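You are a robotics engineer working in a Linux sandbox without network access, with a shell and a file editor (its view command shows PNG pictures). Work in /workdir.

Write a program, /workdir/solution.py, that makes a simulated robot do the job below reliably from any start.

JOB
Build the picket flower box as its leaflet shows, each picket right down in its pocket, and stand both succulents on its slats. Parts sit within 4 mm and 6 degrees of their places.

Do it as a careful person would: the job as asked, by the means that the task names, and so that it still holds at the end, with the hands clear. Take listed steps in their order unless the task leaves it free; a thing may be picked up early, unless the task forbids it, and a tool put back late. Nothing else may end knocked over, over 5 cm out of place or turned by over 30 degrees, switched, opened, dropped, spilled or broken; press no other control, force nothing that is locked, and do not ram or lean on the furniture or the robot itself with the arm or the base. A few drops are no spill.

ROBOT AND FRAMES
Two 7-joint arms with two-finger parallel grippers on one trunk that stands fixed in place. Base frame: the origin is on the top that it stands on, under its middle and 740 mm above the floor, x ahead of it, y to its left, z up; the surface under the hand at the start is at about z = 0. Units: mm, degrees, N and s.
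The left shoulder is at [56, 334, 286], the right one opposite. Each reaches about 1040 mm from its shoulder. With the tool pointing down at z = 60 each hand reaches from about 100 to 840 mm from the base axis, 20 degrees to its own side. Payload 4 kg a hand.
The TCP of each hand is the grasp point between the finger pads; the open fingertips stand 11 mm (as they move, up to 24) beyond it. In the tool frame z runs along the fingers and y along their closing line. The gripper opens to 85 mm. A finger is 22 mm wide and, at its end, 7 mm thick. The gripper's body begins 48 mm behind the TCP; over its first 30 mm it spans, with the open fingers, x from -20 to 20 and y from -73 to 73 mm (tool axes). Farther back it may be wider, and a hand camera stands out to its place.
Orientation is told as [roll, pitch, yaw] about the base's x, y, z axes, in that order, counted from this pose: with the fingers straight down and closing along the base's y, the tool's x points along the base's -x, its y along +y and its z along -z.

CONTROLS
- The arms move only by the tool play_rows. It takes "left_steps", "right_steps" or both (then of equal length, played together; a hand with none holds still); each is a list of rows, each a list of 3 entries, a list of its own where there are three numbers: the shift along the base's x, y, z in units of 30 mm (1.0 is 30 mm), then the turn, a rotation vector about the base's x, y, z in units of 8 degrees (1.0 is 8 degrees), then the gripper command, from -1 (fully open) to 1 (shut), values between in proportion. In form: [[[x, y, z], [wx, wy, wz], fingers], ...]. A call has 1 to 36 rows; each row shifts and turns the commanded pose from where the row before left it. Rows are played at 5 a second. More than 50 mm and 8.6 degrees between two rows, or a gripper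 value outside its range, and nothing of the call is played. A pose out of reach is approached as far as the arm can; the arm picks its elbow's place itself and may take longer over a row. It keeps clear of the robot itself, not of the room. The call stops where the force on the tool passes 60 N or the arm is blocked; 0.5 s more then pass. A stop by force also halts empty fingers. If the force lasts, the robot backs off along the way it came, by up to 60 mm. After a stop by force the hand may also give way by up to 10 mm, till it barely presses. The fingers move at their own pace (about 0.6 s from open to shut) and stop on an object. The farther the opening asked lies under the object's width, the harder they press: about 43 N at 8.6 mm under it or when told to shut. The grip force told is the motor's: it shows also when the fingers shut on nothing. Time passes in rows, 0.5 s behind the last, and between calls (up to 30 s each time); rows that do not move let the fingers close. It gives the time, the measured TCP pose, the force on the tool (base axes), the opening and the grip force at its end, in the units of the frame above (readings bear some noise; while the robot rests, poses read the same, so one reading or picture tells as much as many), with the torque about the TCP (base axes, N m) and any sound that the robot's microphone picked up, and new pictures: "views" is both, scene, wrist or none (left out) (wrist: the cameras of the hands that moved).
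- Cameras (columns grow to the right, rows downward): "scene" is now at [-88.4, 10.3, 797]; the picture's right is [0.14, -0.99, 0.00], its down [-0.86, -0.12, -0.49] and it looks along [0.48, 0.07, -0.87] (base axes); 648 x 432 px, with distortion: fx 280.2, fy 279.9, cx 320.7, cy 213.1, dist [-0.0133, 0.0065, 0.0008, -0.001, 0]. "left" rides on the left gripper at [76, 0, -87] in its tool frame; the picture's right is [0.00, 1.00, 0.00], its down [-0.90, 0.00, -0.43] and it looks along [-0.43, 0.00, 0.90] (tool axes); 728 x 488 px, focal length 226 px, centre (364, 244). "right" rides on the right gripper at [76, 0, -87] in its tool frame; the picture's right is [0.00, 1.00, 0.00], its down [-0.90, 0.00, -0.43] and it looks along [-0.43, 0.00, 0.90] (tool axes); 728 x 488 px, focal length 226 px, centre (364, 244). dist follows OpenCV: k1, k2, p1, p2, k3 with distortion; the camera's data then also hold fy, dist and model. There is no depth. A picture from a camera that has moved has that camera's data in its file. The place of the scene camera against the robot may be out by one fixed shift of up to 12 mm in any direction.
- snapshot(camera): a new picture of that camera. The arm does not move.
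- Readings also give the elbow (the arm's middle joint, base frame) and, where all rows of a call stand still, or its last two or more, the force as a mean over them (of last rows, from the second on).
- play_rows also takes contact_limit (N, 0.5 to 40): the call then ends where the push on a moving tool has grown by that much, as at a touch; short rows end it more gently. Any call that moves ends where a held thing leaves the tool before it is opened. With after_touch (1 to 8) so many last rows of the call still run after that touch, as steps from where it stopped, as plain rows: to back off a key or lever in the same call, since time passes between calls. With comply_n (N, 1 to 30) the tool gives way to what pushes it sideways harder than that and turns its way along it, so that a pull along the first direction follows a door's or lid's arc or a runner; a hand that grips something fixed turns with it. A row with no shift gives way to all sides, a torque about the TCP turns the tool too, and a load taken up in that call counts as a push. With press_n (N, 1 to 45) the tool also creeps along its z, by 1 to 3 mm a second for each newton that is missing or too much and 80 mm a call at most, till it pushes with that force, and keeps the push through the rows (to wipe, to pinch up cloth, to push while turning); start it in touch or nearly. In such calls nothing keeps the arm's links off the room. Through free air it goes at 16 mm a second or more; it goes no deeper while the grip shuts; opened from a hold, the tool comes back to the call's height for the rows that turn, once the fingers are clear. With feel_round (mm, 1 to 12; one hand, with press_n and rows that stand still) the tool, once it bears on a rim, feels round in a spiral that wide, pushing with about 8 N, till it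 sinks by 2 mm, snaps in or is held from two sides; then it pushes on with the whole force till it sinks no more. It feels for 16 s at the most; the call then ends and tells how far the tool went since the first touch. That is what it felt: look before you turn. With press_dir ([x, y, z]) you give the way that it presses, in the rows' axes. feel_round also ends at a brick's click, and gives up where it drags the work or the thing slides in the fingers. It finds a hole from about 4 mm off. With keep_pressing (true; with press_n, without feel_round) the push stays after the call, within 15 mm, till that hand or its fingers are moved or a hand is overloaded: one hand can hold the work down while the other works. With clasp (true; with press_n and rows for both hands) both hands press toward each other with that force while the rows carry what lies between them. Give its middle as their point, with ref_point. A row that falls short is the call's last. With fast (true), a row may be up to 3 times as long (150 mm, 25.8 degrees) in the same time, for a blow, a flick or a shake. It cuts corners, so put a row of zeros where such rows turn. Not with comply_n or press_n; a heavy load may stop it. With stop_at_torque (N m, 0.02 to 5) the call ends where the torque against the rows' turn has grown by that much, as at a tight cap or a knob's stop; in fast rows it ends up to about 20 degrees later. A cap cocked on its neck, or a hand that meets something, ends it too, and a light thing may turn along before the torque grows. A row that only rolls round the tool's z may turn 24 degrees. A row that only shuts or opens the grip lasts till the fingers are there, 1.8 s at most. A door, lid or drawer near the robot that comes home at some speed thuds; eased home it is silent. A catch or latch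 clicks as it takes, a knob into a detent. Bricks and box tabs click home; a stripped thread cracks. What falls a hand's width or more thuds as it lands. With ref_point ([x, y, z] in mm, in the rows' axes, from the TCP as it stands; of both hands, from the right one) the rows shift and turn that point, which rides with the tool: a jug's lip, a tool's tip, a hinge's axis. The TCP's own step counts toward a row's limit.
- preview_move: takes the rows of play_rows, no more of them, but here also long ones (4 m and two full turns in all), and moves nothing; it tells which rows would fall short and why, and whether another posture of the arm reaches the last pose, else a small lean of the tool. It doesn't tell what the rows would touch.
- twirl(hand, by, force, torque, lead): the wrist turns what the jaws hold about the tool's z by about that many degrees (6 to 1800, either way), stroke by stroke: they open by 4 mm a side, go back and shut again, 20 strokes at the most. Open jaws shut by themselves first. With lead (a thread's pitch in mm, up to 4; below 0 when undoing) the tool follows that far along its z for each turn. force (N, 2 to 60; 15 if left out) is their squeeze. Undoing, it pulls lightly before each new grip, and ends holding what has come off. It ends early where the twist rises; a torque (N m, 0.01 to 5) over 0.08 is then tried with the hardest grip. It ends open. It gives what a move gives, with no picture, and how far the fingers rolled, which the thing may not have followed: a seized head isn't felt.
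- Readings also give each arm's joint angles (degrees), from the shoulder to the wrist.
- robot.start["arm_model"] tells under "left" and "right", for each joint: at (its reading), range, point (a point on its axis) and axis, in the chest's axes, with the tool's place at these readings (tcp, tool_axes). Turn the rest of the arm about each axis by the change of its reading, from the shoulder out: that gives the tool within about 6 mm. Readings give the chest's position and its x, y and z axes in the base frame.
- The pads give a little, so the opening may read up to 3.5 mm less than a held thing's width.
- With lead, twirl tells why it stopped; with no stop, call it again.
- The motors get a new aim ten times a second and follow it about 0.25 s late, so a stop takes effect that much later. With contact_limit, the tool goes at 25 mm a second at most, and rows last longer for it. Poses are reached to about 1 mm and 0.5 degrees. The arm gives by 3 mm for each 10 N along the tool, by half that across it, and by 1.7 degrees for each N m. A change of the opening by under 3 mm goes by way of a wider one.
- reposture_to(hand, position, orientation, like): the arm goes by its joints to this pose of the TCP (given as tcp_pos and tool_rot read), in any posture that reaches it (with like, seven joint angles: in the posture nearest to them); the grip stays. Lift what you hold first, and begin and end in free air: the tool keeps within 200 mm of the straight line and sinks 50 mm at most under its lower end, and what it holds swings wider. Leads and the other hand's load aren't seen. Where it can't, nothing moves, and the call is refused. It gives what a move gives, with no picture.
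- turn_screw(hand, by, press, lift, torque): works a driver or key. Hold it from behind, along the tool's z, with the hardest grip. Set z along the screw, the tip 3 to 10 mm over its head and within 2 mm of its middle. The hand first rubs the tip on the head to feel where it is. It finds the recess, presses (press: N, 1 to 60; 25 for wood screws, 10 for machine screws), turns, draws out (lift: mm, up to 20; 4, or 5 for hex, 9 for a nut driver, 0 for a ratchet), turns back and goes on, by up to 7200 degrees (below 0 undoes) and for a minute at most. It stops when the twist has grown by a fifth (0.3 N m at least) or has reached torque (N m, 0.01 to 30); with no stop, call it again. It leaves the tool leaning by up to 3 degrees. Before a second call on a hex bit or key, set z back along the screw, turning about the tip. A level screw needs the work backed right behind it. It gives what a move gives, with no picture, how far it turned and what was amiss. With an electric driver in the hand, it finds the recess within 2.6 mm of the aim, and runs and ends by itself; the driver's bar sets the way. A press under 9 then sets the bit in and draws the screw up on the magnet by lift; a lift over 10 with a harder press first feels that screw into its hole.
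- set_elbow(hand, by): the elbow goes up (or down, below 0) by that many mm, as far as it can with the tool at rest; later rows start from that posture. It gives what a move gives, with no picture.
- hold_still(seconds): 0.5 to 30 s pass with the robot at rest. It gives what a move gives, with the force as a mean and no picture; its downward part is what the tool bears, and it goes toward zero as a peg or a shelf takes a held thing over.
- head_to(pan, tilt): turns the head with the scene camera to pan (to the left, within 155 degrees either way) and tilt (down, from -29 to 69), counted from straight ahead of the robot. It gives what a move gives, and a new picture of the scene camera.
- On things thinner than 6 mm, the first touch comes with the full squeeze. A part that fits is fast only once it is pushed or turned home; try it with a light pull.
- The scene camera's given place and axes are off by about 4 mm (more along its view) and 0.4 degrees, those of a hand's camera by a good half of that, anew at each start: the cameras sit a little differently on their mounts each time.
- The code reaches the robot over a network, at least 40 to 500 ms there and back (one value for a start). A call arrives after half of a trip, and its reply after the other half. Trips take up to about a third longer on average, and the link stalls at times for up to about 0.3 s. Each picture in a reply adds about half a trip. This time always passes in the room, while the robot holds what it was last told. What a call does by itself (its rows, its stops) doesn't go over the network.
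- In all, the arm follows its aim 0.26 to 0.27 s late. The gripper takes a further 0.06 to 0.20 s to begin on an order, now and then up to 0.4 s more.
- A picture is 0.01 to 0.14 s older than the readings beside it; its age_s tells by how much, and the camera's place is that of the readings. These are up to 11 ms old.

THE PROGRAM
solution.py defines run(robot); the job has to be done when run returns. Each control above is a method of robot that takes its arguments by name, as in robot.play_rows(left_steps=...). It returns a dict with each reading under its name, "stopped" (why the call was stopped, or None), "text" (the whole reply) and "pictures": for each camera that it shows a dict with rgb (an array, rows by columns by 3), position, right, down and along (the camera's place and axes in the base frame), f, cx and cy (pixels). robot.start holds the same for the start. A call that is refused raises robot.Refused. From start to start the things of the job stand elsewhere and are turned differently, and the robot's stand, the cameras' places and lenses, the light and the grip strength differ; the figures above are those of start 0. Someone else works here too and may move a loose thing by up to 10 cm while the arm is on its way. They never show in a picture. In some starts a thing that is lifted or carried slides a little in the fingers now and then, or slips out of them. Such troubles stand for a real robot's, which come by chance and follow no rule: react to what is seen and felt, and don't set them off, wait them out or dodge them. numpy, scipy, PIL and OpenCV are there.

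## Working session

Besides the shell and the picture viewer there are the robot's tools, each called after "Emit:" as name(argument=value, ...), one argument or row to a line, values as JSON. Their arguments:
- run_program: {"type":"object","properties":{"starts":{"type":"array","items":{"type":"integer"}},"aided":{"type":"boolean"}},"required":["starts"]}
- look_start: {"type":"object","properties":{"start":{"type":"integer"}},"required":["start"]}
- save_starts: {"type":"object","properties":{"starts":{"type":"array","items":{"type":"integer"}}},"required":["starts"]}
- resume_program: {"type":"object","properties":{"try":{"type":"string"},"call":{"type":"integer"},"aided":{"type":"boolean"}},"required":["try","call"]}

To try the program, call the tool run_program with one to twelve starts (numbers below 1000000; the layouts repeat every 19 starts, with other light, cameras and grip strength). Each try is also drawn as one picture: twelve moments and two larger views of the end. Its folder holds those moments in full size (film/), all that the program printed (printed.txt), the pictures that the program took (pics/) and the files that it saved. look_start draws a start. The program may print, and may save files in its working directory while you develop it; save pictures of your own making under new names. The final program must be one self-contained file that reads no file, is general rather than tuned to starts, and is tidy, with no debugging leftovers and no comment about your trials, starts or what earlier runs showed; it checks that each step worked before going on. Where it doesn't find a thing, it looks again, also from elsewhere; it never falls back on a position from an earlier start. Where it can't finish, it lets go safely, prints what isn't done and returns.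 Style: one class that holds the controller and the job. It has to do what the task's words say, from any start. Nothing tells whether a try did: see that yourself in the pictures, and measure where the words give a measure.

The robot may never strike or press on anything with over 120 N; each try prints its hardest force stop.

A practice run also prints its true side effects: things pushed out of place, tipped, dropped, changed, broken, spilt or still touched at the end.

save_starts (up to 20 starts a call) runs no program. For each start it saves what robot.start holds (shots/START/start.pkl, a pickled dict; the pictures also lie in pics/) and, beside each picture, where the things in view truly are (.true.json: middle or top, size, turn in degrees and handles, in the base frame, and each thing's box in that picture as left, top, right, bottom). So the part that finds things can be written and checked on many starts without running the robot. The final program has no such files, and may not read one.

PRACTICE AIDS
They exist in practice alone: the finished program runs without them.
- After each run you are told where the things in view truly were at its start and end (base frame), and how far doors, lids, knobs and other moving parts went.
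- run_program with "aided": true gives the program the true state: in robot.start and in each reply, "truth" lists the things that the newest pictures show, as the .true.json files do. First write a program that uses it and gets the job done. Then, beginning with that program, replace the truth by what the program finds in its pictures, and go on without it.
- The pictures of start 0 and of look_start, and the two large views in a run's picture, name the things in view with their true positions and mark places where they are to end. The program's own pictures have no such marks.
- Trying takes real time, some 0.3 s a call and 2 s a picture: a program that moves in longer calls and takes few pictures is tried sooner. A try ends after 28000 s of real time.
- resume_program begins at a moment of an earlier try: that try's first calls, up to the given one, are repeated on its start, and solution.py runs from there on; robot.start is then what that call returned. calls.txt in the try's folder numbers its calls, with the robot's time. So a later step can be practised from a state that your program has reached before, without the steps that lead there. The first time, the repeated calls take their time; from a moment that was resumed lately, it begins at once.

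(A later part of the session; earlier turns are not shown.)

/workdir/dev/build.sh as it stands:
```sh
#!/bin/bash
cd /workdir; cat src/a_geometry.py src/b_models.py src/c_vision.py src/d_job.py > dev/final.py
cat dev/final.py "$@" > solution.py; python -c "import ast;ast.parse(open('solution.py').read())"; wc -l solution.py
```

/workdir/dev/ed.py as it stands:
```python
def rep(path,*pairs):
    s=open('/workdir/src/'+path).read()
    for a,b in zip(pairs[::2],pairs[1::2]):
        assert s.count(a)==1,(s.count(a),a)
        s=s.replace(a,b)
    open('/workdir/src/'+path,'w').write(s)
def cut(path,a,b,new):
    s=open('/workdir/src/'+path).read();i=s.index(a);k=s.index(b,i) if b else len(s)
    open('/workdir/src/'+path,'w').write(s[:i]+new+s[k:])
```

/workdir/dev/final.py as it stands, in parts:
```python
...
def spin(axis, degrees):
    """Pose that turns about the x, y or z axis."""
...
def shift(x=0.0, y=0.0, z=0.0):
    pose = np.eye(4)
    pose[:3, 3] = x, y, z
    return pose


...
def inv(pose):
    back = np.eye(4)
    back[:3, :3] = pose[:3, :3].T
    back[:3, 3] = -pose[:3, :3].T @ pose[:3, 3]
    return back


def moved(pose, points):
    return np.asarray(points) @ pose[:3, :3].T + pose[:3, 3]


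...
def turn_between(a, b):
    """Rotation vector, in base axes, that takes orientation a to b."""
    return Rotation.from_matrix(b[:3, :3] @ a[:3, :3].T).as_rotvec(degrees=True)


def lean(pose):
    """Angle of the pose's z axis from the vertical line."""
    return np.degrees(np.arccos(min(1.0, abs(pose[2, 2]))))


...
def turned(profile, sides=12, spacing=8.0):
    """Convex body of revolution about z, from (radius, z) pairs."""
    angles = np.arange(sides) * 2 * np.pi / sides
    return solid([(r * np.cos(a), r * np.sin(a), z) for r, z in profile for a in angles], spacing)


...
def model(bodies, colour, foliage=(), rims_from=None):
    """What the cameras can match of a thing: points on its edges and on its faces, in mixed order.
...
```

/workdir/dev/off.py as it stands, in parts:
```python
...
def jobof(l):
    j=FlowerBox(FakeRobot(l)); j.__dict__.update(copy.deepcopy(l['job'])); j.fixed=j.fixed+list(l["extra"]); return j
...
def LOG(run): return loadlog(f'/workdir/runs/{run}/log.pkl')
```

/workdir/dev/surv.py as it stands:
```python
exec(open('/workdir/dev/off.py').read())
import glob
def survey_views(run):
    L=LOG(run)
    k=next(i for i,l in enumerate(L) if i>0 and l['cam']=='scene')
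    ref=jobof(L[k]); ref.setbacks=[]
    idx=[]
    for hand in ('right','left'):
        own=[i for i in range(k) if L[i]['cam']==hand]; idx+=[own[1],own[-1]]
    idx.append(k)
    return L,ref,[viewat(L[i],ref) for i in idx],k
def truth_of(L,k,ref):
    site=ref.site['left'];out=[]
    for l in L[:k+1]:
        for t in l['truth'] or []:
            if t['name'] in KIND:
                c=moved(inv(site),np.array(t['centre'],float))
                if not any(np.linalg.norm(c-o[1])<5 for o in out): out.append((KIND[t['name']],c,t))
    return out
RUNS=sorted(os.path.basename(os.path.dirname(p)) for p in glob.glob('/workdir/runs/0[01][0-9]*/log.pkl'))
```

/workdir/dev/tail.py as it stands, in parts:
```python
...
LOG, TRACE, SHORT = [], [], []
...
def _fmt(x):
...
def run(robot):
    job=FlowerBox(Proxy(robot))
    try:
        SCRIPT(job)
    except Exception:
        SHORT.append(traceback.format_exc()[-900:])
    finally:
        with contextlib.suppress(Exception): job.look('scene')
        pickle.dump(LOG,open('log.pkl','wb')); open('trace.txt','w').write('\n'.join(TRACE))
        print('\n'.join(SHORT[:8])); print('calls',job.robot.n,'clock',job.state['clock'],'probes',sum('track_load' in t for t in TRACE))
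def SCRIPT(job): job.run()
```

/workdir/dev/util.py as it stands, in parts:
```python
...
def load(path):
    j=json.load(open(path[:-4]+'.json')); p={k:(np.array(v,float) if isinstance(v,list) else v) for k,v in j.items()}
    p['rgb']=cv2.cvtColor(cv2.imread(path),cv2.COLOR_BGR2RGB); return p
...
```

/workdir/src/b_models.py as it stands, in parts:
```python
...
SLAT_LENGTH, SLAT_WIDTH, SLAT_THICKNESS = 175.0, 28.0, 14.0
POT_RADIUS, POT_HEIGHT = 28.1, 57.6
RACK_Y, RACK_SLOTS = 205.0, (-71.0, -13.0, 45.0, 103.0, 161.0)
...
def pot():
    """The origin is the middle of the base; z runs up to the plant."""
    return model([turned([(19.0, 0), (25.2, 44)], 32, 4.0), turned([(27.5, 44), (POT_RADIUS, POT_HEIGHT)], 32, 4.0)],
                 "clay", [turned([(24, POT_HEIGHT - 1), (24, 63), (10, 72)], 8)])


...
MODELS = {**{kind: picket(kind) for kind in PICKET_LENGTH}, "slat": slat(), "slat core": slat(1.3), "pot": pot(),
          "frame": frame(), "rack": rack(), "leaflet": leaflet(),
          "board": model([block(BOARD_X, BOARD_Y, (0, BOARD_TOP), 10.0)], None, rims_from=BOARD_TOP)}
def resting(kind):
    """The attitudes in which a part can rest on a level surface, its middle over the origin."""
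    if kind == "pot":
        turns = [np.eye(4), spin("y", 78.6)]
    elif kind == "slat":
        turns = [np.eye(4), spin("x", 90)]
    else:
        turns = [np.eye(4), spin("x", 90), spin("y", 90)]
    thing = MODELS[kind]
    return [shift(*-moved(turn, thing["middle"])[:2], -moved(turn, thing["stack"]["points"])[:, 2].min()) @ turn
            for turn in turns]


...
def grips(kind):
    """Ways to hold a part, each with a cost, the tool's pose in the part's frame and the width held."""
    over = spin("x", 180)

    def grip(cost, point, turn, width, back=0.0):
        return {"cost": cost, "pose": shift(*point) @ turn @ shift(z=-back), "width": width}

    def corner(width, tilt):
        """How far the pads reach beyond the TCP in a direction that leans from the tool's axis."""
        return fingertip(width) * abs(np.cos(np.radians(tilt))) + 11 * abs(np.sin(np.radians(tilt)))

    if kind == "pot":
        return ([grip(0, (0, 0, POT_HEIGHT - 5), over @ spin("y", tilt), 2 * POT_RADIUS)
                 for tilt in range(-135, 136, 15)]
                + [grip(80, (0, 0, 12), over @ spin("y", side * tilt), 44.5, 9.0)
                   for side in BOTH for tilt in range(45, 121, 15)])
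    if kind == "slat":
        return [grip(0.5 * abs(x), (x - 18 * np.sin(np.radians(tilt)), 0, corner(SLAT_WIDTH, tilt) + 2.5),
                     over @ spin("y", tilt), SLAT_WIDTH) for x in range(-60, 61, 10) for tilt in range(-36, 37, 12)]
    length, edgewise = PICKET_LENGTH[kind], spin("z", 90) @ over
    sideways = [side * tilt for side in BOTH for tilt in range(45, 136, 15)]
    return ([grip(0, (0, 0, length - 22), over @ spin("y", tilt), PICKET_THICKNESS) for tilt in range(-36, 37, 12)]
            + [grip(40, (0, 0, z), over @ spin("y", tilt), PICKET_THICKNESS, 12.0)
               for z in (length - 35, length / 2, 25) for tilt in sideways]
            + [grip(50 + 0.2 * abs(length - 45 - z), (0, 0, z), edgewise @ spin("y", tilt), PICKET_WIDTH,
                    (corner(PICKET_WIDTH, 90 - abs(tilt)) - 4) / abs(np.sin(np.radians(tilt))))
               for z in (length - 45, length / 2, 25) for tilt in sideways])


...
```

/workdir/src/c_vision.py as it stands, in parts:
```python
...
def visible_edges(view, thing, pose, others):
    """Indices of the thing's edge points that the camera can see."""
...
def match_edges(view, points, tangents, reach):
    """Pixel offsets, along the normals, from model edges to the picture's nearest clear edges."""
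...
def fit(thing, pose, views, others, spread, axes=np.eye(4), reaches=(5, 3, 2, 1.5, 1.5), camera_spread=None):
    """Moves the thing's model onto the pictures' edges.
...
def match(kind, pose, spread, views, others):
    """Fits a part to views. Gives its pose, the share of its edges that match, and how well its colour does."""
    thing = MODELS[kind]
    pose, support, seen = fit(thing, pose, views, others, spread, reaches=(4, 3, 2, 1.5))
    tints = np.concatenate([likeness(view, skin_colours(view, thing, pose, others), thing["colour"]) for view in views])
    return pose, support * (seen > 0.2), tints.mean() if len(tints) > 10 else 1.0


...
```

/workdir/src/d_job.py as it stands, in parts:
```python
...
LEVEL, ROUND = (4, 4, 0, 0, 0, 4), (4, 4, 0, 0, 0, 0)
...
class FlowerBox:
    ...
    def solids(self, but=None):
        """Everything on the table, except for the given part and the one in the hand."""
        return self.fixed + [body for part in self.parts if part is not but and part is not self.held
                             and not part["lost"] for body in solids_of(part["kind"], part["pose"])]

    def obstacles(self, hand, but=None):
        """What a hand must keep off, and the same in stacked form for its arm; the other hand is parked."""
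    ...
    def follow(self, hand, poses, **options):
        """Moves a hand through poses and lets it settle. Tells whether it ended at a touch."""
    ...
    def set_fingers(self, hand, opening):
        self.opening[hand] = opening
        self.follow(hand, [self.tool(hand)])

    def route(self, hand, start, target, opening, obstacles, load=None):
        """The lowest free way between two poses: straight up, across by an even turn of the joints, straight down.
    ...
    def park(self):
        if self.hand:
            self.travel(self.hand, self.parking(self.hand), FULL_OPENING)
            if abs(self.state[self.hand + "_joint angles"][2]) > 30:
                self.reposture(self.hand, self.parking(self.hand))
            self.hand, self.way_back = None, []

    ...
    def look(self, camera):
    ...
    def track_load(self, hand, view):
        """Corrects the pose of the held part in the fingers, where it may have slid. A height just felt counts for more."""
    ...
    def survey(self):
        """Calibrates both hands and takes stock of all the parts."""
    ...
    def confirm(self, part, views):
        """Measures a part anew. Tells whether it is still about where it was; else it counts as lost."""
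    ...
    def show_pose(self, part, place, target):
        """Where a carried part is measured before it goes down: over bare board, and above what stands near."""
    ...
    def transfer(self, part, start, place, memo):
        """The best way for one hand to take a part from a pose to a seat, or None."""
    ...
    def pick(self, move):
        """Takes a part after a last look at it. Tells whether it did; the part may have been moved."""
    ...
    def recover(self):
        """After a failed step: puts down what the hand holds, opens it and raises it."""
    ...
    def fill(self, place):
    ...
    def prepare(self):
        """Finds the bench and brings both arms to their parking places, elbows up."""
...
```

```bash
cd /workdir && cat > /tmp/p4.py <<'E'
exec(open('/workdir/dev/surv.py').read())
np.set_printoptions(precision=2)
S=pickle.load(open('/tmp/pots.pkl','rb'))
def mk(p):
    R,H,Rc,Hc,Rb,Rt,Ri=p
    return model([turned([(Rb,0),(Rt,Hc)],32,4.0),turned([(Rc,Hc),(R,H)],32,4.0),turned([(Ri,H-2),(Ri,H)],32,4.0)],'clay',[turned([(24,H-1),(24,63),(10,72)],8)])
def poses(th):
    P=[];E=[];F=[]
    for run,c,v,tool,v2,tool2,site,ih in S:
        pose,s,_=fit(th,shift(c[0],c[1],12),[v],[],ROUND,reaches=(4,3,2,1.5))
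        E.append((tool[:3,:3].T@(pose[:3,3]-(c[0],c[1],12)))[0]);P.append(pose);F.append(s)
    return P,np.array(E),np.mean(F)
def score(th,P):
    tot=0
    for (run,c,v,*_),pose in zip(S,P):
        e=th['edges'][visible_edges(v,th,pose,[])]
        o,_=match_edges(v,moved(pose,e[:,:3]),e[:,3:6]@pose[:3,:3].T,1.5)
        tot+=np.nansum(np.exp(-o**2/(2*.4**2)))/len(e)
    return tot/len(S)
p=np.array([28.5,55.5,27.8,43,20.2,25.5,25.3])
for it in range(4):
    th=mk(p);P,E,F=poses(th);print(p,'bias',E.mean(),E.std(),F,score(th,P),flush=True)
    P=[shift(*-E.mean()*np.r_[s[3][:2,0]/np.linalg.norm(s[3][:2,0]),0])@q for s,q in zip(S,P)]
    best=score(th,P)
    for step in (0.6,0.3,0.15):
        for k in (0,1,6,4,5,2,3):
            for sg in (1,-1):
                while True:
                    q=p.copy();q[k]+=sg*step*(3 if k==3 else 1);sc=score(mk(q),P)
                    if sc>best: p,best=q,sc
                    else: break
E
time python /tmp/p4.py
```

```text
[28.5 55.5 27.8 43.  20.2 25.5 25.3] bias -0.18355144867200066 0.7163181823554309 0.8435015716171023 0.5554684922778278
[28.5  55.65 28.25 41.65 19.9  26.25 24.85] bias -0.12317451335228996 0.7121139740215754 0.9463801306100553 0.7588300647865766
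[28.5  55.8  28.1  41.65 19.75 26.55 24.85] bias -0.017149094723707414 0.7085831068300738 0.9467396050128155 0.7578033644991874
[28.5  55.8  28.1  41.65 19.75 26.55 24.85] bias -0.017149094723707414 0.7085831068300738 0.9467396050128155 0.7578033644991874
real	0m15.459s
user	0m15.473s
sys	0m0.167s
```

```bash
cd /workdir && grep -h 'pick(move(.* <pot' runs/01[12]*/trace.txt | grep -o 'gap [0-9.]*' | sort | uniq -c | tr '\n' ' '; python - <<'E'
exec(open('/workdir/dev/ed.py').read())
rep('b_models.py','POT_RADIUS, POT_HEIGHT = 28.1, 57.6','POT_RADIUS, POT_HEIGHT = 28.5, 56.0',
'''    """The origin is the middle of the base; z runs up to the plant."""
    return model([turned([(19.0, 0), (25.2, 44)], 32, 4.0), turned([(27.5, 44), (POT_RADIUS, POT_HEIGHT)], 32, 4.0)],
                 "clay", [turned([(24, POT_HEIGHT - 1), (24, 63), (10, 72)], 8)])
''','''    """Body, collar, soil and plant. The origin is the middle of the base; z runs up to the plant."""
    profiles = ([(19.9, 0), (26.5, 42)], [(28.1, 42), (POT_RADIUS, POT_HEIGHT)],
                [(24.9, POT_HEIGHT - 2), (24.9, POT_HEIGHT)])
    return model([turned(profile, 32, 4.0) for profile in profiles], "clay",
                 [turned([(24, POT_HEIGHT - 1), (24, 63), (10, 72)], 8)])
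''','spin("y", 78.6)','spin("y", 79)','(0, 0, POT_HEIGHT - 5), over @ spin("y", tilt), 2 * POT_RADIUS)','(0, 0, POT_HEIGHT - 4), over @ spin("y", tilt), 2 * POT_RADIUS - 0.5)')
E
cat > /tmp/p5.py <<'E'
exec(open('/workdir/dev/surv.py').read())
for run in RUNS:
    if int(run[:3])<11: continue
    L=LOG(run)
    for i,l in enumerate(L):
        h=l['job']['held']
        if i and h and h['kind']=='pot' and not L[i-1]['job']['held']:
            p=L[i-1];j=jobof(p);hand=p['cam'];v=j.look(hand);tool=j.tool(hand)
            part=min((q for q in j.parts if q['kind']=='pot'),key=lambda q:np.linalg.norm((q['pose']-j.tool(hand))[:2,3]))
            ok=j.confirm(part,[v]); s=match('pot',part['pose'],part['spread'],[v],j.solids(part))[1:]
            k=jobof(l);old=k.held['pose']; d=(part['pose']-old)[:3,3]
            k.in_hand=shift(*tool[:3,:3].T@d)@k.in_hand;a=k.in_hand.copy();k.held.setdefault('felt',False);v2=k.look(hand);k.track_load(hand,v2)
            print(run,ok,'lean %.0f'%lean(part['pose']),np.round(s,2),'moved',tool[:3,:3].T@d,'in hand',a[:3,3],'seen',(k.in_hand-a)[:3,3],turn_between(a,k.in_hand),round(fit(MODELS['pot'],k.held['pose'],[v2],[],(.1,)*6,reaches=(1.5,))[1],2))
E
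python /tmp/p5.py
```

```text
      1 gap 44.9       1 gap 45.9       1 gap 55.1       2 gap 55.2       1 gap 55.4       1 gap 55.5       1 gap 55.6       1 gap 55.7       1 gap 55.8       1 gap 55.9       5 gap 56.0       2 gap 56.1       1 gap 56.2       2 gap 56.3       2 gap 56.4       4 gap 56.5       1 gap 74.5 011_start12 True lean 0 [0.9 1. ] moved [-1. -0.  0.] in hand [-1.5 -0.  53.1] seen [-0.5 -0.3  0.2] [-0.   0.1  0. ] 0.91
011_start12 True lean 79 [0.9 0.9] moved [-0.6 -1.  -0.7] in hand [ 9.8 -1.   2.2] seen [-1.6 -0.3  0.4] [ 0.  -0.1 -0. ] 0.76
011_start12 True lean 79 [0.9 0.9] moved [-0.4  0.4 -1.8] in hand [26.   0.4 44.2] seen [-2.1  0.2 -0.2] [ 0. -0. -0.] 0.92
011_start16 True lean 79 [0.8 1. ] moved [ 0.4 -0.1 -0.4] in hand [-25.8  -0.1  45.6] seen [ 0.2  0.  -0.5] [ 0.  -0.2  0. ] 0.7
011_start16 True lean 79 [1. 1.] moved [-0.2  1.4  0. ] in hand [11.4  1.4  9.1] seen [-1.1 -0.3 -1.5] [-0.   1.5  0.1] 0.92
011_start16 True lean 79 [0.9 1. ] moved [ 0.3 -0.3 -0.3] in hand [-26.3  -0.3  45.5] seen [-0.4  0.2  0. ] [0.  0.6 0. ] 0.58
011_start4 True lean 0 [0.9 1. ] moved [-1.2 -0.   0. ] in hand [-1.2 -0.  52.8] seen [ 0.   0.3 -0.5] [ 0.  0. -0.] 0.75
011_start4 True lean 0 [1. 1.] moved [-0.7 -0.1 -0.2] in hand [-14.1  -0.1  51.1] seen [-1.1  0.3 -0.3] [0.  0.6 0. ] 0.78
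011_start6 True lean 0 [1. 1.] moved [-1.1 -0.   0. ] in hand [-1.2 -0.  52.8] seen [ 0.2 -0.2 -0. ] [-0.  -0.2 -0. ] 0.92
011_start6 True lean 0 [0.9 1. ] moved [-0.7  0.1 -0.2] in hand [-14.2   0.1  51.2] seen [ 0.1 -0.2  0.3] [-0.   0.1 -0. ] 0.91
011_start7 True lean 0 [1.  0.7] moved [-1.8 -0.1  0.5] in hand [12.5 -0.1 51.5] seen [-0.3  0.3 -0.3] [ 0.  -0.1 -0. ] 0.84
011_start7 True lean 79 [0.9 1. ] moved [-1.2  0.1 -1.4] in hand [25.3  0.1 44.7] seen [2.5 0.1 7.6] [ 0.  -0.1 -0.1] 0.81
011_start7 True lean 0 [0.9 1. ] moved [-1.1 -0.   0. ] in hand [-1.8 -0.  52.6] seen [0.  0.5 0.8] [0.  0.2 0. ] 0.82
012_start10 True lean 0 [0.9 1. ] moved [-1.1  0.   0. ] in hand [-1.3  0.  53.4] seen [ 0.   0.3 -0.3] [ 0.  0. -0.] 0.82
012_start10 True lean 0 [0.9 1. ] moved [-1.5 -0.   0.4] in hand [12.1 -0.  51.5] seen [-0.6  0.3  0.1] [ 0.  -0.2 -0. ] 0.8
012_start11 True lean 0 [0.9 1. ] moved [-1.1  0.  -0. ] in hand [-1.3  0.  52.5] seen [-1.5  0.2  0.1] [-0.   0.7 -0. ] 0.77
012_start11 True lean 0 [0.9 0.8] moved [-1.6 -0.   0.4] in hand [12.5 -0.  52. ] seen [-0.3 -0.4  0.3] [-0.  -0.2  0. ] 0.64
012_start13 True lean 0 [1. 1.] moved [-1.1  0.  -0. ] in hand [-0.4  0.  52.5] seen [-0.3 -0.5  0.2] [ 0.   0.1 -0. ] 0.89
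012_start13 True lean 0 [0.9 1. ] moved [-0.6 -0.  -0.1] in hand [-14.5  -0.   50.8] seen [-0.4 -0.2  0.5] [ 0.  0. -0.] 0.59
012_start15 True lean 0 [0.9 1. ] moved [-1.1  0.1 -0. ] in hand [-1.3  0.1 52.6] seen [-1.1  0.  -0.4] [0. 0. 0.] 0.88
012_start15 True lean 0 [1. 1.] moved [-0.7  0.  -0.2] in hand [-14.7   0.   50.5] seen [ 0.4 -0.3  0.4] [-0.   0.1 -0. ] 0.83
012_start6 True lean 0 [0.9 1. ] moved [-1.   0.1  0. ] in hand [-0.3  0.1 52.8] seen [ 1.  -0.1 -0.5] [-0.  -0.2  0. ] 0.91
012_start6 True lean 0 [0.9 1. ] moved [-0.7  0.1 -0.2] in hand [-14.1   0.1  51.4] seen [0.1 0.  0.4] [ 0.   0.2 -0. ] 0.91
012_start8 True lean 0 [1.  0.9] moved [-1.1  0.   0. ] in hand [-1.1  0.  53.2] seen [ 0.2 -0.4  0.1] [0.  0.4 0. ] 0.84
012_start8 True lean 0 [0.9 1. ] moved [-1.  -0.1 -0. ] in hand [-1.1 -0.1 53.3] seen [-0.5  0.5  0.2] [-0.   0.4  0. ] 0.83
012_start9 True lean 0 [0.9 1. ] moved [-1.1  0.   0. ] in hand [-1.3  0.  52.7] seen [ 1.4 -0.  -0.4] [-0.   0.1  0. ] 0.84
012_start9 True lean 0 [0.9 1. ] moved [-1.8  0.   0.5] in hand [12.1  0.  51.8] seen [0.1 0.2 0.4] [-0.   0.4 -0. ] 0.78
```

```bash
cd /workdir && cat > dev/drop.py <<'E'

def SCRIPT(job):
    job.prepare(); job.survey()
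    rng=np.random.default_rng(int(abs(job.robot.start['left_tcp_pos'][0])*10))
    for index in (8,11,4):
        place=job.seats[index]
        loose=[p for p in job.parts if p['kind']==place['kind'] and not p['seat']]
        move=min(filter(None,[job.transfer(p,p['pose'],place,{}) for p in loose]),key=lambda m:m['cost'])
        try:
            if job.pick(move):
                hand=move['hand']
                way=job.route(hand,job.tool(hand),job.show_pose(job.held,place,move['target'])@inv(job.in_hand),12,job.obstacles(hand),(place['kind'],job.in_hand))
                way=way[0]+way[1]; k=rng.integers(2,len(way))
                job.follow(hand,way[:k])
                part=job.held; part.update(pose=job.tool(hand)@job.in_hand,lost=True); job.held=None
                SHORT.append('DROP %d %s'%(job.robot.n,_fmt(part)))
                job.set_fingers(hand,30); job.recover()
        except RuntimeError as e: job.recover()
        job.fill(place)
    job.park()
E
sed -i 's/SHORT\[:8\]/SHORT[:14]/' dev/tail.py; dev/build.sh dev/tail.py dev/drop.py
```

```text
1763 solution.py
```

Emit:
run_program(
  starts=[20,22,37,28],
  aided=true,
)

```text
start 20: the program ran to its end; ended at 1281 s after 384 calls; force stops 0; side effects: none; picture: runs/013_start20/film.png
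truly, at the start (base frame, mm): pot slat middle [280.0, 245.0, 19.0], turned 0.0 degrees; potted succulent middle [179.0, -412.0, 48.0], turned -71.0 degrees; pot slat middle [280.0, 185.0, 19.0], turned 0.0 degrees; potted succulent middle [392.0, -430.0, 48.0], turned 34.0 degrees; tall green picket middle [426.0, 105.0, 97.0], turned -90.0 degrees; tall green picket middle [426.0, -305.0, 97.0], turned -90.0 degrees; bare pine picket middle [368.0, 105.0, 83.0], turned -90.0 degrees; bare pine picket middle [368.0, -305.0, 83.0], turned -90.0 degrees; bare pine picket middle [252.0, 105.0, 83.0], turned -90.0 degrees; bare pine picket middle [310.0, -305.0, 83.0], turned -90.0 degrees; short white picket middle [194.0, 105.0, 70.0], turned -90.0 degrees; short white picket middle [310.0, 105.0, 70.0], turned -90.0 degrees; short white picket middle [194.0, -305.0, 70.0], turned -90.0 degrees; short white picket middle [252.0, -305.0, 70.0], turned -90.0 degrees; flower box leaflet middle [594.0, -97.0, 133.0], turned -90.0 degrees; flower box frame middle [265.0, -100.0, 43.0], turned -90.0 degrees
truly, at the end (base frame, mm): pot slat middle [274.0, 289.0, 17.0], turned 27.0 degrees; potted succulent middle [179.0, -412.0, 48.0], turned -71.0 degrees; pot slat middle [281.0, 186.0, 19.0], turned 0.0 degrees; potted succulent middle [392.0, -430.0, 48.0], turned 34.0 degrees; tall green picket middle [426.0, 105.0, 97.0], turned -90.0 degrees; tall green picket middle [426.0, -305.0, 97.0], turned -90.0 degrees; bare pine picket middle [373.0, 105.0, 83.0], turned -90.0 degrees; bare pine picket middle [368.0, -305.0, 83.0], turned -90.0 degrees; bare pine picket middle [304.0, 220.0, 29.0], turned 178.0 degrees; bare pine picket middle [310.0, -305.0, 83.0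], turned -90.0 degrees; short white picket middle [194.0, 105.0, 70.0], turned -90.0 degrees; short white picket middle [296.0, -198.0, 80.0], turned 0.0 degrees; short white picket middle [235.0, -2.0, 80.0], turned 0.0 degrees; short white picket middle [252.0, -306.0, 70.0], turned -90.0 degrees; flower box frame middle [266.0, -101.0, 43.0], turned -90.0 degrees; picket board middle [310.0, -100.0, 19.0], turned -90.0 degrees
DROP 48 <white [  1.   64.4 129.3   5.2  -8.8  25.4] S LOST>
 49 hunt(<white [ 1. 64.4 129.3 5.2 -8.8 25.4] S LOST>) -> None <white [-52.9 16.3 60.5 53.4 80.2 77.1] T> cpu7
 55 detour(<white [-52.9 16.3 60.5 53.4 80.2 77.1] T>, seat(white [-29.3 98.3 22. ])) -> None cpu7
 55 drag(<white [-52.9 16.3 60.5 53.4 80.2 77.1] T>, seat(white [-29.3 98.3 22. ])) -> None <white [-31.2 28.8 60.5 53.4 80.2 77.1
 62 hunt(<white [-31.2 28.8 60.5 53.4 80.2 77.1] T LOST>) -> None <white [-31.8 29.8 42.9 36.4 61.4 80.4] T> cpu114
 90 detour(<white [-31.8 29.8 42.9 36.4 61.4 80.4] T>, seat(white [-29.3 98.3 22. ])) -> None 
 90 drag(<white [-31.8 29.8 42.9 36.4 61.4 80.4] T>, seat(white [-29.3 98.3 22. ])) -> None <white [-44.3 8.2 42.9 36.4 61.4 80.4]
 95 hunt(<white [-44.3 8.2 42.9 36.4 61.4 80.4] T LOST>) -> None <white [-29.6 31.8 25.8 -46.2 42.1 -84.5] T> cpu7
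DROP 145 <white [ -15.6 -203.5   99.3   -0.8   -0.8   90.5] S LOST>
 148 hunt(<white [ -15.6 -203.5 99.3 -0.8 -0.8 90.5] S LOST>) -> None <white [ -15. -203.9 12. -0.2 -0.5 89.7] S> cpu12
 154 pick(move(right <white [ -15. -203.9 12. -0.2 -0.5 89.7] S> cost 121 grip [ 55.3 -0. 76. -171.2 0. 55.6] open 30/30 to [ 29.3
DROP 194 <pine [ 64.5  99.3 133.3   0.5   0.6  90.2] S LOST>
 195 hunt(<pine [ 64.5 99.3 133.3 0.5 0.6 90.2] S LOST>) -> None <pine [-41.6 -59.5 78.9 -72.6 -52.1 -61.9] T> cpu19
212 pick RAISED the fingers did not close on the part
calls 384 clock 1281.1 probes 2

start 22: the program ran to its end; ended at 689 s after 197 calls; force stops 0; side effects: none; picture: runs/013_start22/film.png
truly, at the start (base frame, mm): pot slat middle [280.0, 345.0, 19.0], turned 0.0 degrees; potted succulent middle [207.0, -341.0, 48.0], turned -111.0 degrees; pot slat middle [280.0, 285.0, 19.0], turned 0.0 degrees; potted succulent middle [381.0, -308.0, 48.0], turned -95.0 degrees; tall green picket middle [426.0, 205.0, 97.0], turned -90.0 degrees; tall green picket middle [426.0, -205.0, 97.0], turned -90.0 degrees; bare pine picket middle [368.0, 205.0, 83.0], turned -90.0 degrees; bare pine picket middle [368.0, -205.0, 83.0], turned -90.0 degrees; bare pine picket middle [252.0, 205.0, 83.0], turned -90.0 degrees; bare pine picket middle [310.0, -205.0, 83.0], turned -90.0 degrees; short white picket middle [194.0, 205.0, 70.0], turned -90.0 degrees; short white picket middle [310.0, 205.0, 70.0], turned -90.0 degrees; short white picket middle [194.0, -205.0, 70.0], turned -90.0 degrees; short white picket middle [252.0, -205.0, 70.0], turned -90.0 degrees; flower box leaflet middle [591.0, -28.0, 133.0], turned -87.0 degrees; picket board middle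 [310.0, 0.0, 19.0], turned -90.0 degrees
truly, at the end (base frame, mm): pot slat middle [280.0, 345.0, 19.0], turned 0.0 degrees; potted succulent middle [207.0, -341.0, 48.0], turned -111.0 degrees; pot slat middle [280.0, 285.0, 19.0], turned 0.0 degrees; potted succulent middle [381.0, -308.0, 48.0], turned -95.0 degrees; tall green picket middle [426.0, 205.0, 97.0], turned -90.0 degrees; tall green picket middle [426.0, -205.0, 97.0], turned -90.0 degrees; bare pine picket middle [368.0, 205.0, 83.0], turned -90.0 degrees; bare pine picket middle [368.0, -205.0, 83.0], turned -90.0 degrees; bare pine picket middle [252.0, 205.0, 83.0], turned -90.0 degrees; bare pine picket middle [334.0, -58.0, 93.0], turned 90.0 degrees; short white picket middle [194.0, 205.0, 70.0], turned -90.0 degrees; short white picket middle [237.0, 98.0, 80.0], turned 0.0 degrees; short white picket middle [254.0, -47.0, 80.0], turned -132.0 degrees; short white picket middle [294.0, -97.0, 80.0], turned -180.0 degrees
DROP 49 <white [-10.1 -47.4 137.5   0.2   0.1  48.4] S LOST>
97 hunt RAISED a white picket was not found
120 pick(move(right <white [ -13.3 -205.1 12. -0.4 -0.2 89.5] S> cost 111 grip [ 38.2 -0. 85.9 -176.1 0. 37.4] open 21/30 to [ 29.
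DROP 162 <pine [  44.4 -204.8  109.8    0.    -0.3   89.8] S LOST>
 163 hunt(<pine [ 44.4 -204.8 109.8 0. -0.3 89.8] S LOST>) -> None <pine [ 44.4 -205.8 12. -0.6 -0. 90.3] S> cpu8
calls 197 clock 688.6 probes 3

start 37: the program ran to its end; ended at 1027 s after 220 calls; force stops 0; side effects: none; picture: runs/013_start37/film.png
truly, at the start (base frame, mm): pot slat middle [330.0, 345.0, 19.0], turned 0.0 degrees; potted succulent middle [146.0, -369.0, 26.0], turned -136.0 degrees; pot slat middle [330.0, 285.0, 19.0], turned 0.0 degrees; potted succulent middle [401.0, -286.0, 48.0], turned -25.0 degrees; tall green picket middle [476.0, 205.0, 97.0], turned -90.0 degrees; tall green picket middle [476.0, -205.0, 97.0], turned -90.0 degrees; bare pine picket middle [418.0, 205.0, 83.0], turned -90.0 degrees; bare pine picket middle [418.0, -205.0, 83.0], turned -90.0 degrees; bare pine picket middle [302.0, 205.0, 83.0], turned -90.0 degrees; bare pine picket middle [360.0, -205.0, 83.0], turned -90.0 degrees; short white picket middle [244.0, 205.0, 70.0], turned -90.0 degrees; short white picket middle [360.0, 205.0, 70.0], turned -90.0 degrees; short white picket middle [244.0, -205.0, 70.0], turned -90.0 degrees; short white picket middle [302.0, -205.0, 70.0], turned -90.0 degrees; flower box leaflet middle [643.0, 76.0, 133.0], turned -87.0 degrees; flower box frame middle [315.0, 0.0, 43.0], turned -90.0 degrees
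truly, at the end (base frame, mm): pot slat middle [330.0, 345.0, 19.0], turned 0.0 degrees; potted succulent middle [146.0, -369.0, 26.0], turned -136.0 degrees; pot slat middle [330.0, 285.0, 19.0], turned 0.0 degrees; potted succulent middle [401.0, -286.0, 48.0], turned -25.0 degrees; tall green picket middle [476.0, 205.0, 97.0], turned -90.0 degrees; tall green picket middle [476.0, -205.0, 97.0], turned -90.0 degrees; bare pine picket middle [418.0, 205.0, 83.0], turned -90.0 degrees; bare pine picket middle [418.0, -205.0, 83.0], turned -90.0 degrees; bare pine picket middle [302.0, 205.0, 83.0], turned -90.0 degrees; bare pine picket middle [360.0, -205.0, 83.0], turned -90.0 degrees; short white picket middle [244.0, 205.0, 70.0], turned -90.0 degrees; short white picket middle [319.0, -1.0, 28.0], turned -15.0 degrees; short white picket middle [287.0, 98.0, 80.0], turned 0.0 degrees; short white picket middle [302.0, -205.0, 70.0], turned -90.0 degrees; flower box frame middle [315.0, 0.0, 43.0], turned -90.0 degrees; picket board middle [360.0, 0.0, 19.0], turned -90.0 degrees
DROP 47 <white [ -40.4 -152.6  149.1    0.4   -0.2  104.6] S LOST>
 48 hunt(<white [ -40.4 -152.6 149.1 0.4 -0.2 104.6] S LOST>) -> None <white [-50.6 -93.4 118.2 98.3 97.9 -43.7] T> cpu8
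 56 detour(<white [-50.6 -93.4 118.2 98.3 97.9 -43.7] T>, seat(white [-29.3 98.3 22. ])) -> None 
60 drag RAISED the arm fell short of its aim
 62 detour(<white [-50.6 -93.4 118.2 98.3 97.9 -43.7] T>, seat(white [-29.3 98.3 22. ])) -> None 
 62 drag(<white [-50.6 -93.4 118.2 98.3 97.9 -43.7] T>, seat(white [-29.3 98.3 22. ])) -> None <white [-63.1 -71.7 118.2 98.3 97.9
 67 hunt(<white [-63.1 -71.7 118.2 98.3 97.9 -43.7] T LOST>) -> None <white [ -46.5 -189.4 49.3 -53.6 45. 85. ] T> cpu132
 97 pick(move(right <white [ -46.5 -189.4 49.3 -53.6 45. 85. ] T> cost 110 grip [ -19.5 -0. 91.9 -179. -0. -18.8] open 30/30 to [-
 101 hunt(<white [ -46.5 -189.4 49.3 -53.6 45. 85. ] T LOST>) -> None <white [ -50. -194.6 60.9 -49.9 -57.1 -75. ] T> cpu163
 132 pick(move(right <white [ -50. -194.6 60.9 -49.9 -57.1 -75. ] T> cost 133 grip [-38.2 -0. 85.9 0. 156. 0. ] open 30/30 to [ -2
 135 hunt(<white [ -50. -194.6 60.9 -49.9 -57.1 -75. ] T LOST>) -> None <white [ -50. -194.3 60.8 -50.1 -57.3 -74.9] T> cpu152
DROP 199 <white [ 54.  -71.8 116.7  -7.5   1.8 163.2] S LOST>
 202 hunt(<white [ 54. -71.8 116.7 -7.5 1.8 163.2] S LOST>) -> None <white [ 1. -36.3 28.2 11.5 117.9 118. ] T> cpu10
 208 detour(<white [ 1. -36.3 28.2 11.5 117.9 118. ] T>, seat(white [ 29.3 -98.3 22. ])) -> None 
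calls 220 clock 1006.3 probes 1

start 28: the program ran to its end; ended at 810 s after 259 calls; force stops 0; side effects: none; picture: runs/013_start28/film.png
truly, at the start (base frame, mm): pot slat middle [330.0, 245.0, 19.0], turned 0.0 degrees; potted succulent middle [270.0, -470.0, 48.0], turned -78.0 degrees; pot slat middle [330.0, 185.0, 19.0], turned 0.0 degrees; potted succulent middle [407.0, -426.0, 48.0], turned -29.0 degrees; tall green picket middle [476.0, 105.0, 97.0], turned -90.0 degrees; tall green picket middle [476.0, -305.0, 97.0], turned -90.0 degrees; bare pine picket middle [418.0, 105.0, 83.0], turned -90.0 degrees; bare pine picket middle [418.0, -305.0, 83.0], turned -90.0 degrees; bare pine picket middle [302.0, 105.0, 83.0], turned -90.0 degrees; bare pine picket middle [360.0, -305.0, 83.0], turned -90.0 degrees; short white picket middle [244.0, 105.0, 70.0], turned -90.0 degrees; short white picket middle [360.0, 105.0, 70.0], turned -90.0 degrees; short white picket middle [244.0, -305.0, 70.0], turned -90.0 degrees; short white picket middle [302.0, -305.0, 70.0], turned -90.0 degrees; flower box leaflet middle [640.0, -70.0, 133.0], turned -88.0 degrees; picket board middle [360.0, -100.0, 19.0], turned -90.0 degrees
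truly, at the end (base frame, mm): pot slat middle [330.0, 245.0, 19.0], turned 0.0 degrees; potted succulent middle [270.0, -470.0, 48.0], turned -78.0 degrees; pot slat middle [330.0, 185.0, 19.0], turned 0.0 degrees; potted succulent middle [407.0, -426.0, 48.0], turned -29.0 degrees; tall green picket middle [476.0, 105.0, 97.0], turned -90.0 degrees; tall green picket middle [476.0, -305.0, 97.0], turned -90.0 degrees; bare pine picket middle [418.0, 105.0, 83.0], turned -90.0 degrees; bare pine picket middle [418.0, -305.0, 83.0], turned -90.0 degrees; bare pine picket middle [383.0, -159.0, 93.0], turned -90.0 degrees; bare pine picket middle [481.0, -186.0, 18.0], turned -90.0 degrees; short white picket middle [287.0, -2.0, 80.0], turned 0.0 degrees; short white picket middle [344.0, -198.0, 80.0], turned 0.0 degrees; short white picket middle [306.0, -49.0, 80.0], turned -7.0 degrees; short white picket middle [259.0, -245.0, 37.0], turned 6.0 degrees
DROP 48 <white [ -9.4  55.7 152.    0.2   0.1 160.9] S LOST>
99 hunt RAISED a white picket was not found
DROP 140 <white [  27.2 -140.9   99.2   -0.2   -0.5    2.4] S LOST>
 143 hunt(<white [ 27.2 -140.9 99.2 -0.2 -0.5 2.4] S LOST>) -> None <white [ 1.9 -142.3 37. 126. 2.8 -126. ] L> cpu10
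DROP 185 <pine [ 96.  -87.9 156.1  -0.    0.3  90. ] S LOST>
 186 hunt(<pine [ 96. -87.9 156.1 -0. 0.3 90. ] S LOST>) -> None <pine [ 56.9 -152.4 107. 141.2 -9.9 -93.3] T> cpu9
 192 detour(<pine [ 56.9 -152.4 107. 141.2 -9.9 -93.3] T>, seat(pine [ 68.8 -58.6 22. ])) -> None 
 192 drag(<pine [ 56.9 -152.4 107. 141.2 -9.9 -93.3] T>, seat(pine [ 68.8 -58.6 22. ])) -> None <pine [ 31.9 -152.4 107. 141.2 -9.
 196 hunt(<pine [ 31.9 -152.4 107. 141.2 -9.9 -93.3] T LOST>) -> None <pine [ -69.8 -194.1 12. 0. 0. 84.3] L> cpu8
calls 259 clock 810.2 probes 5
```

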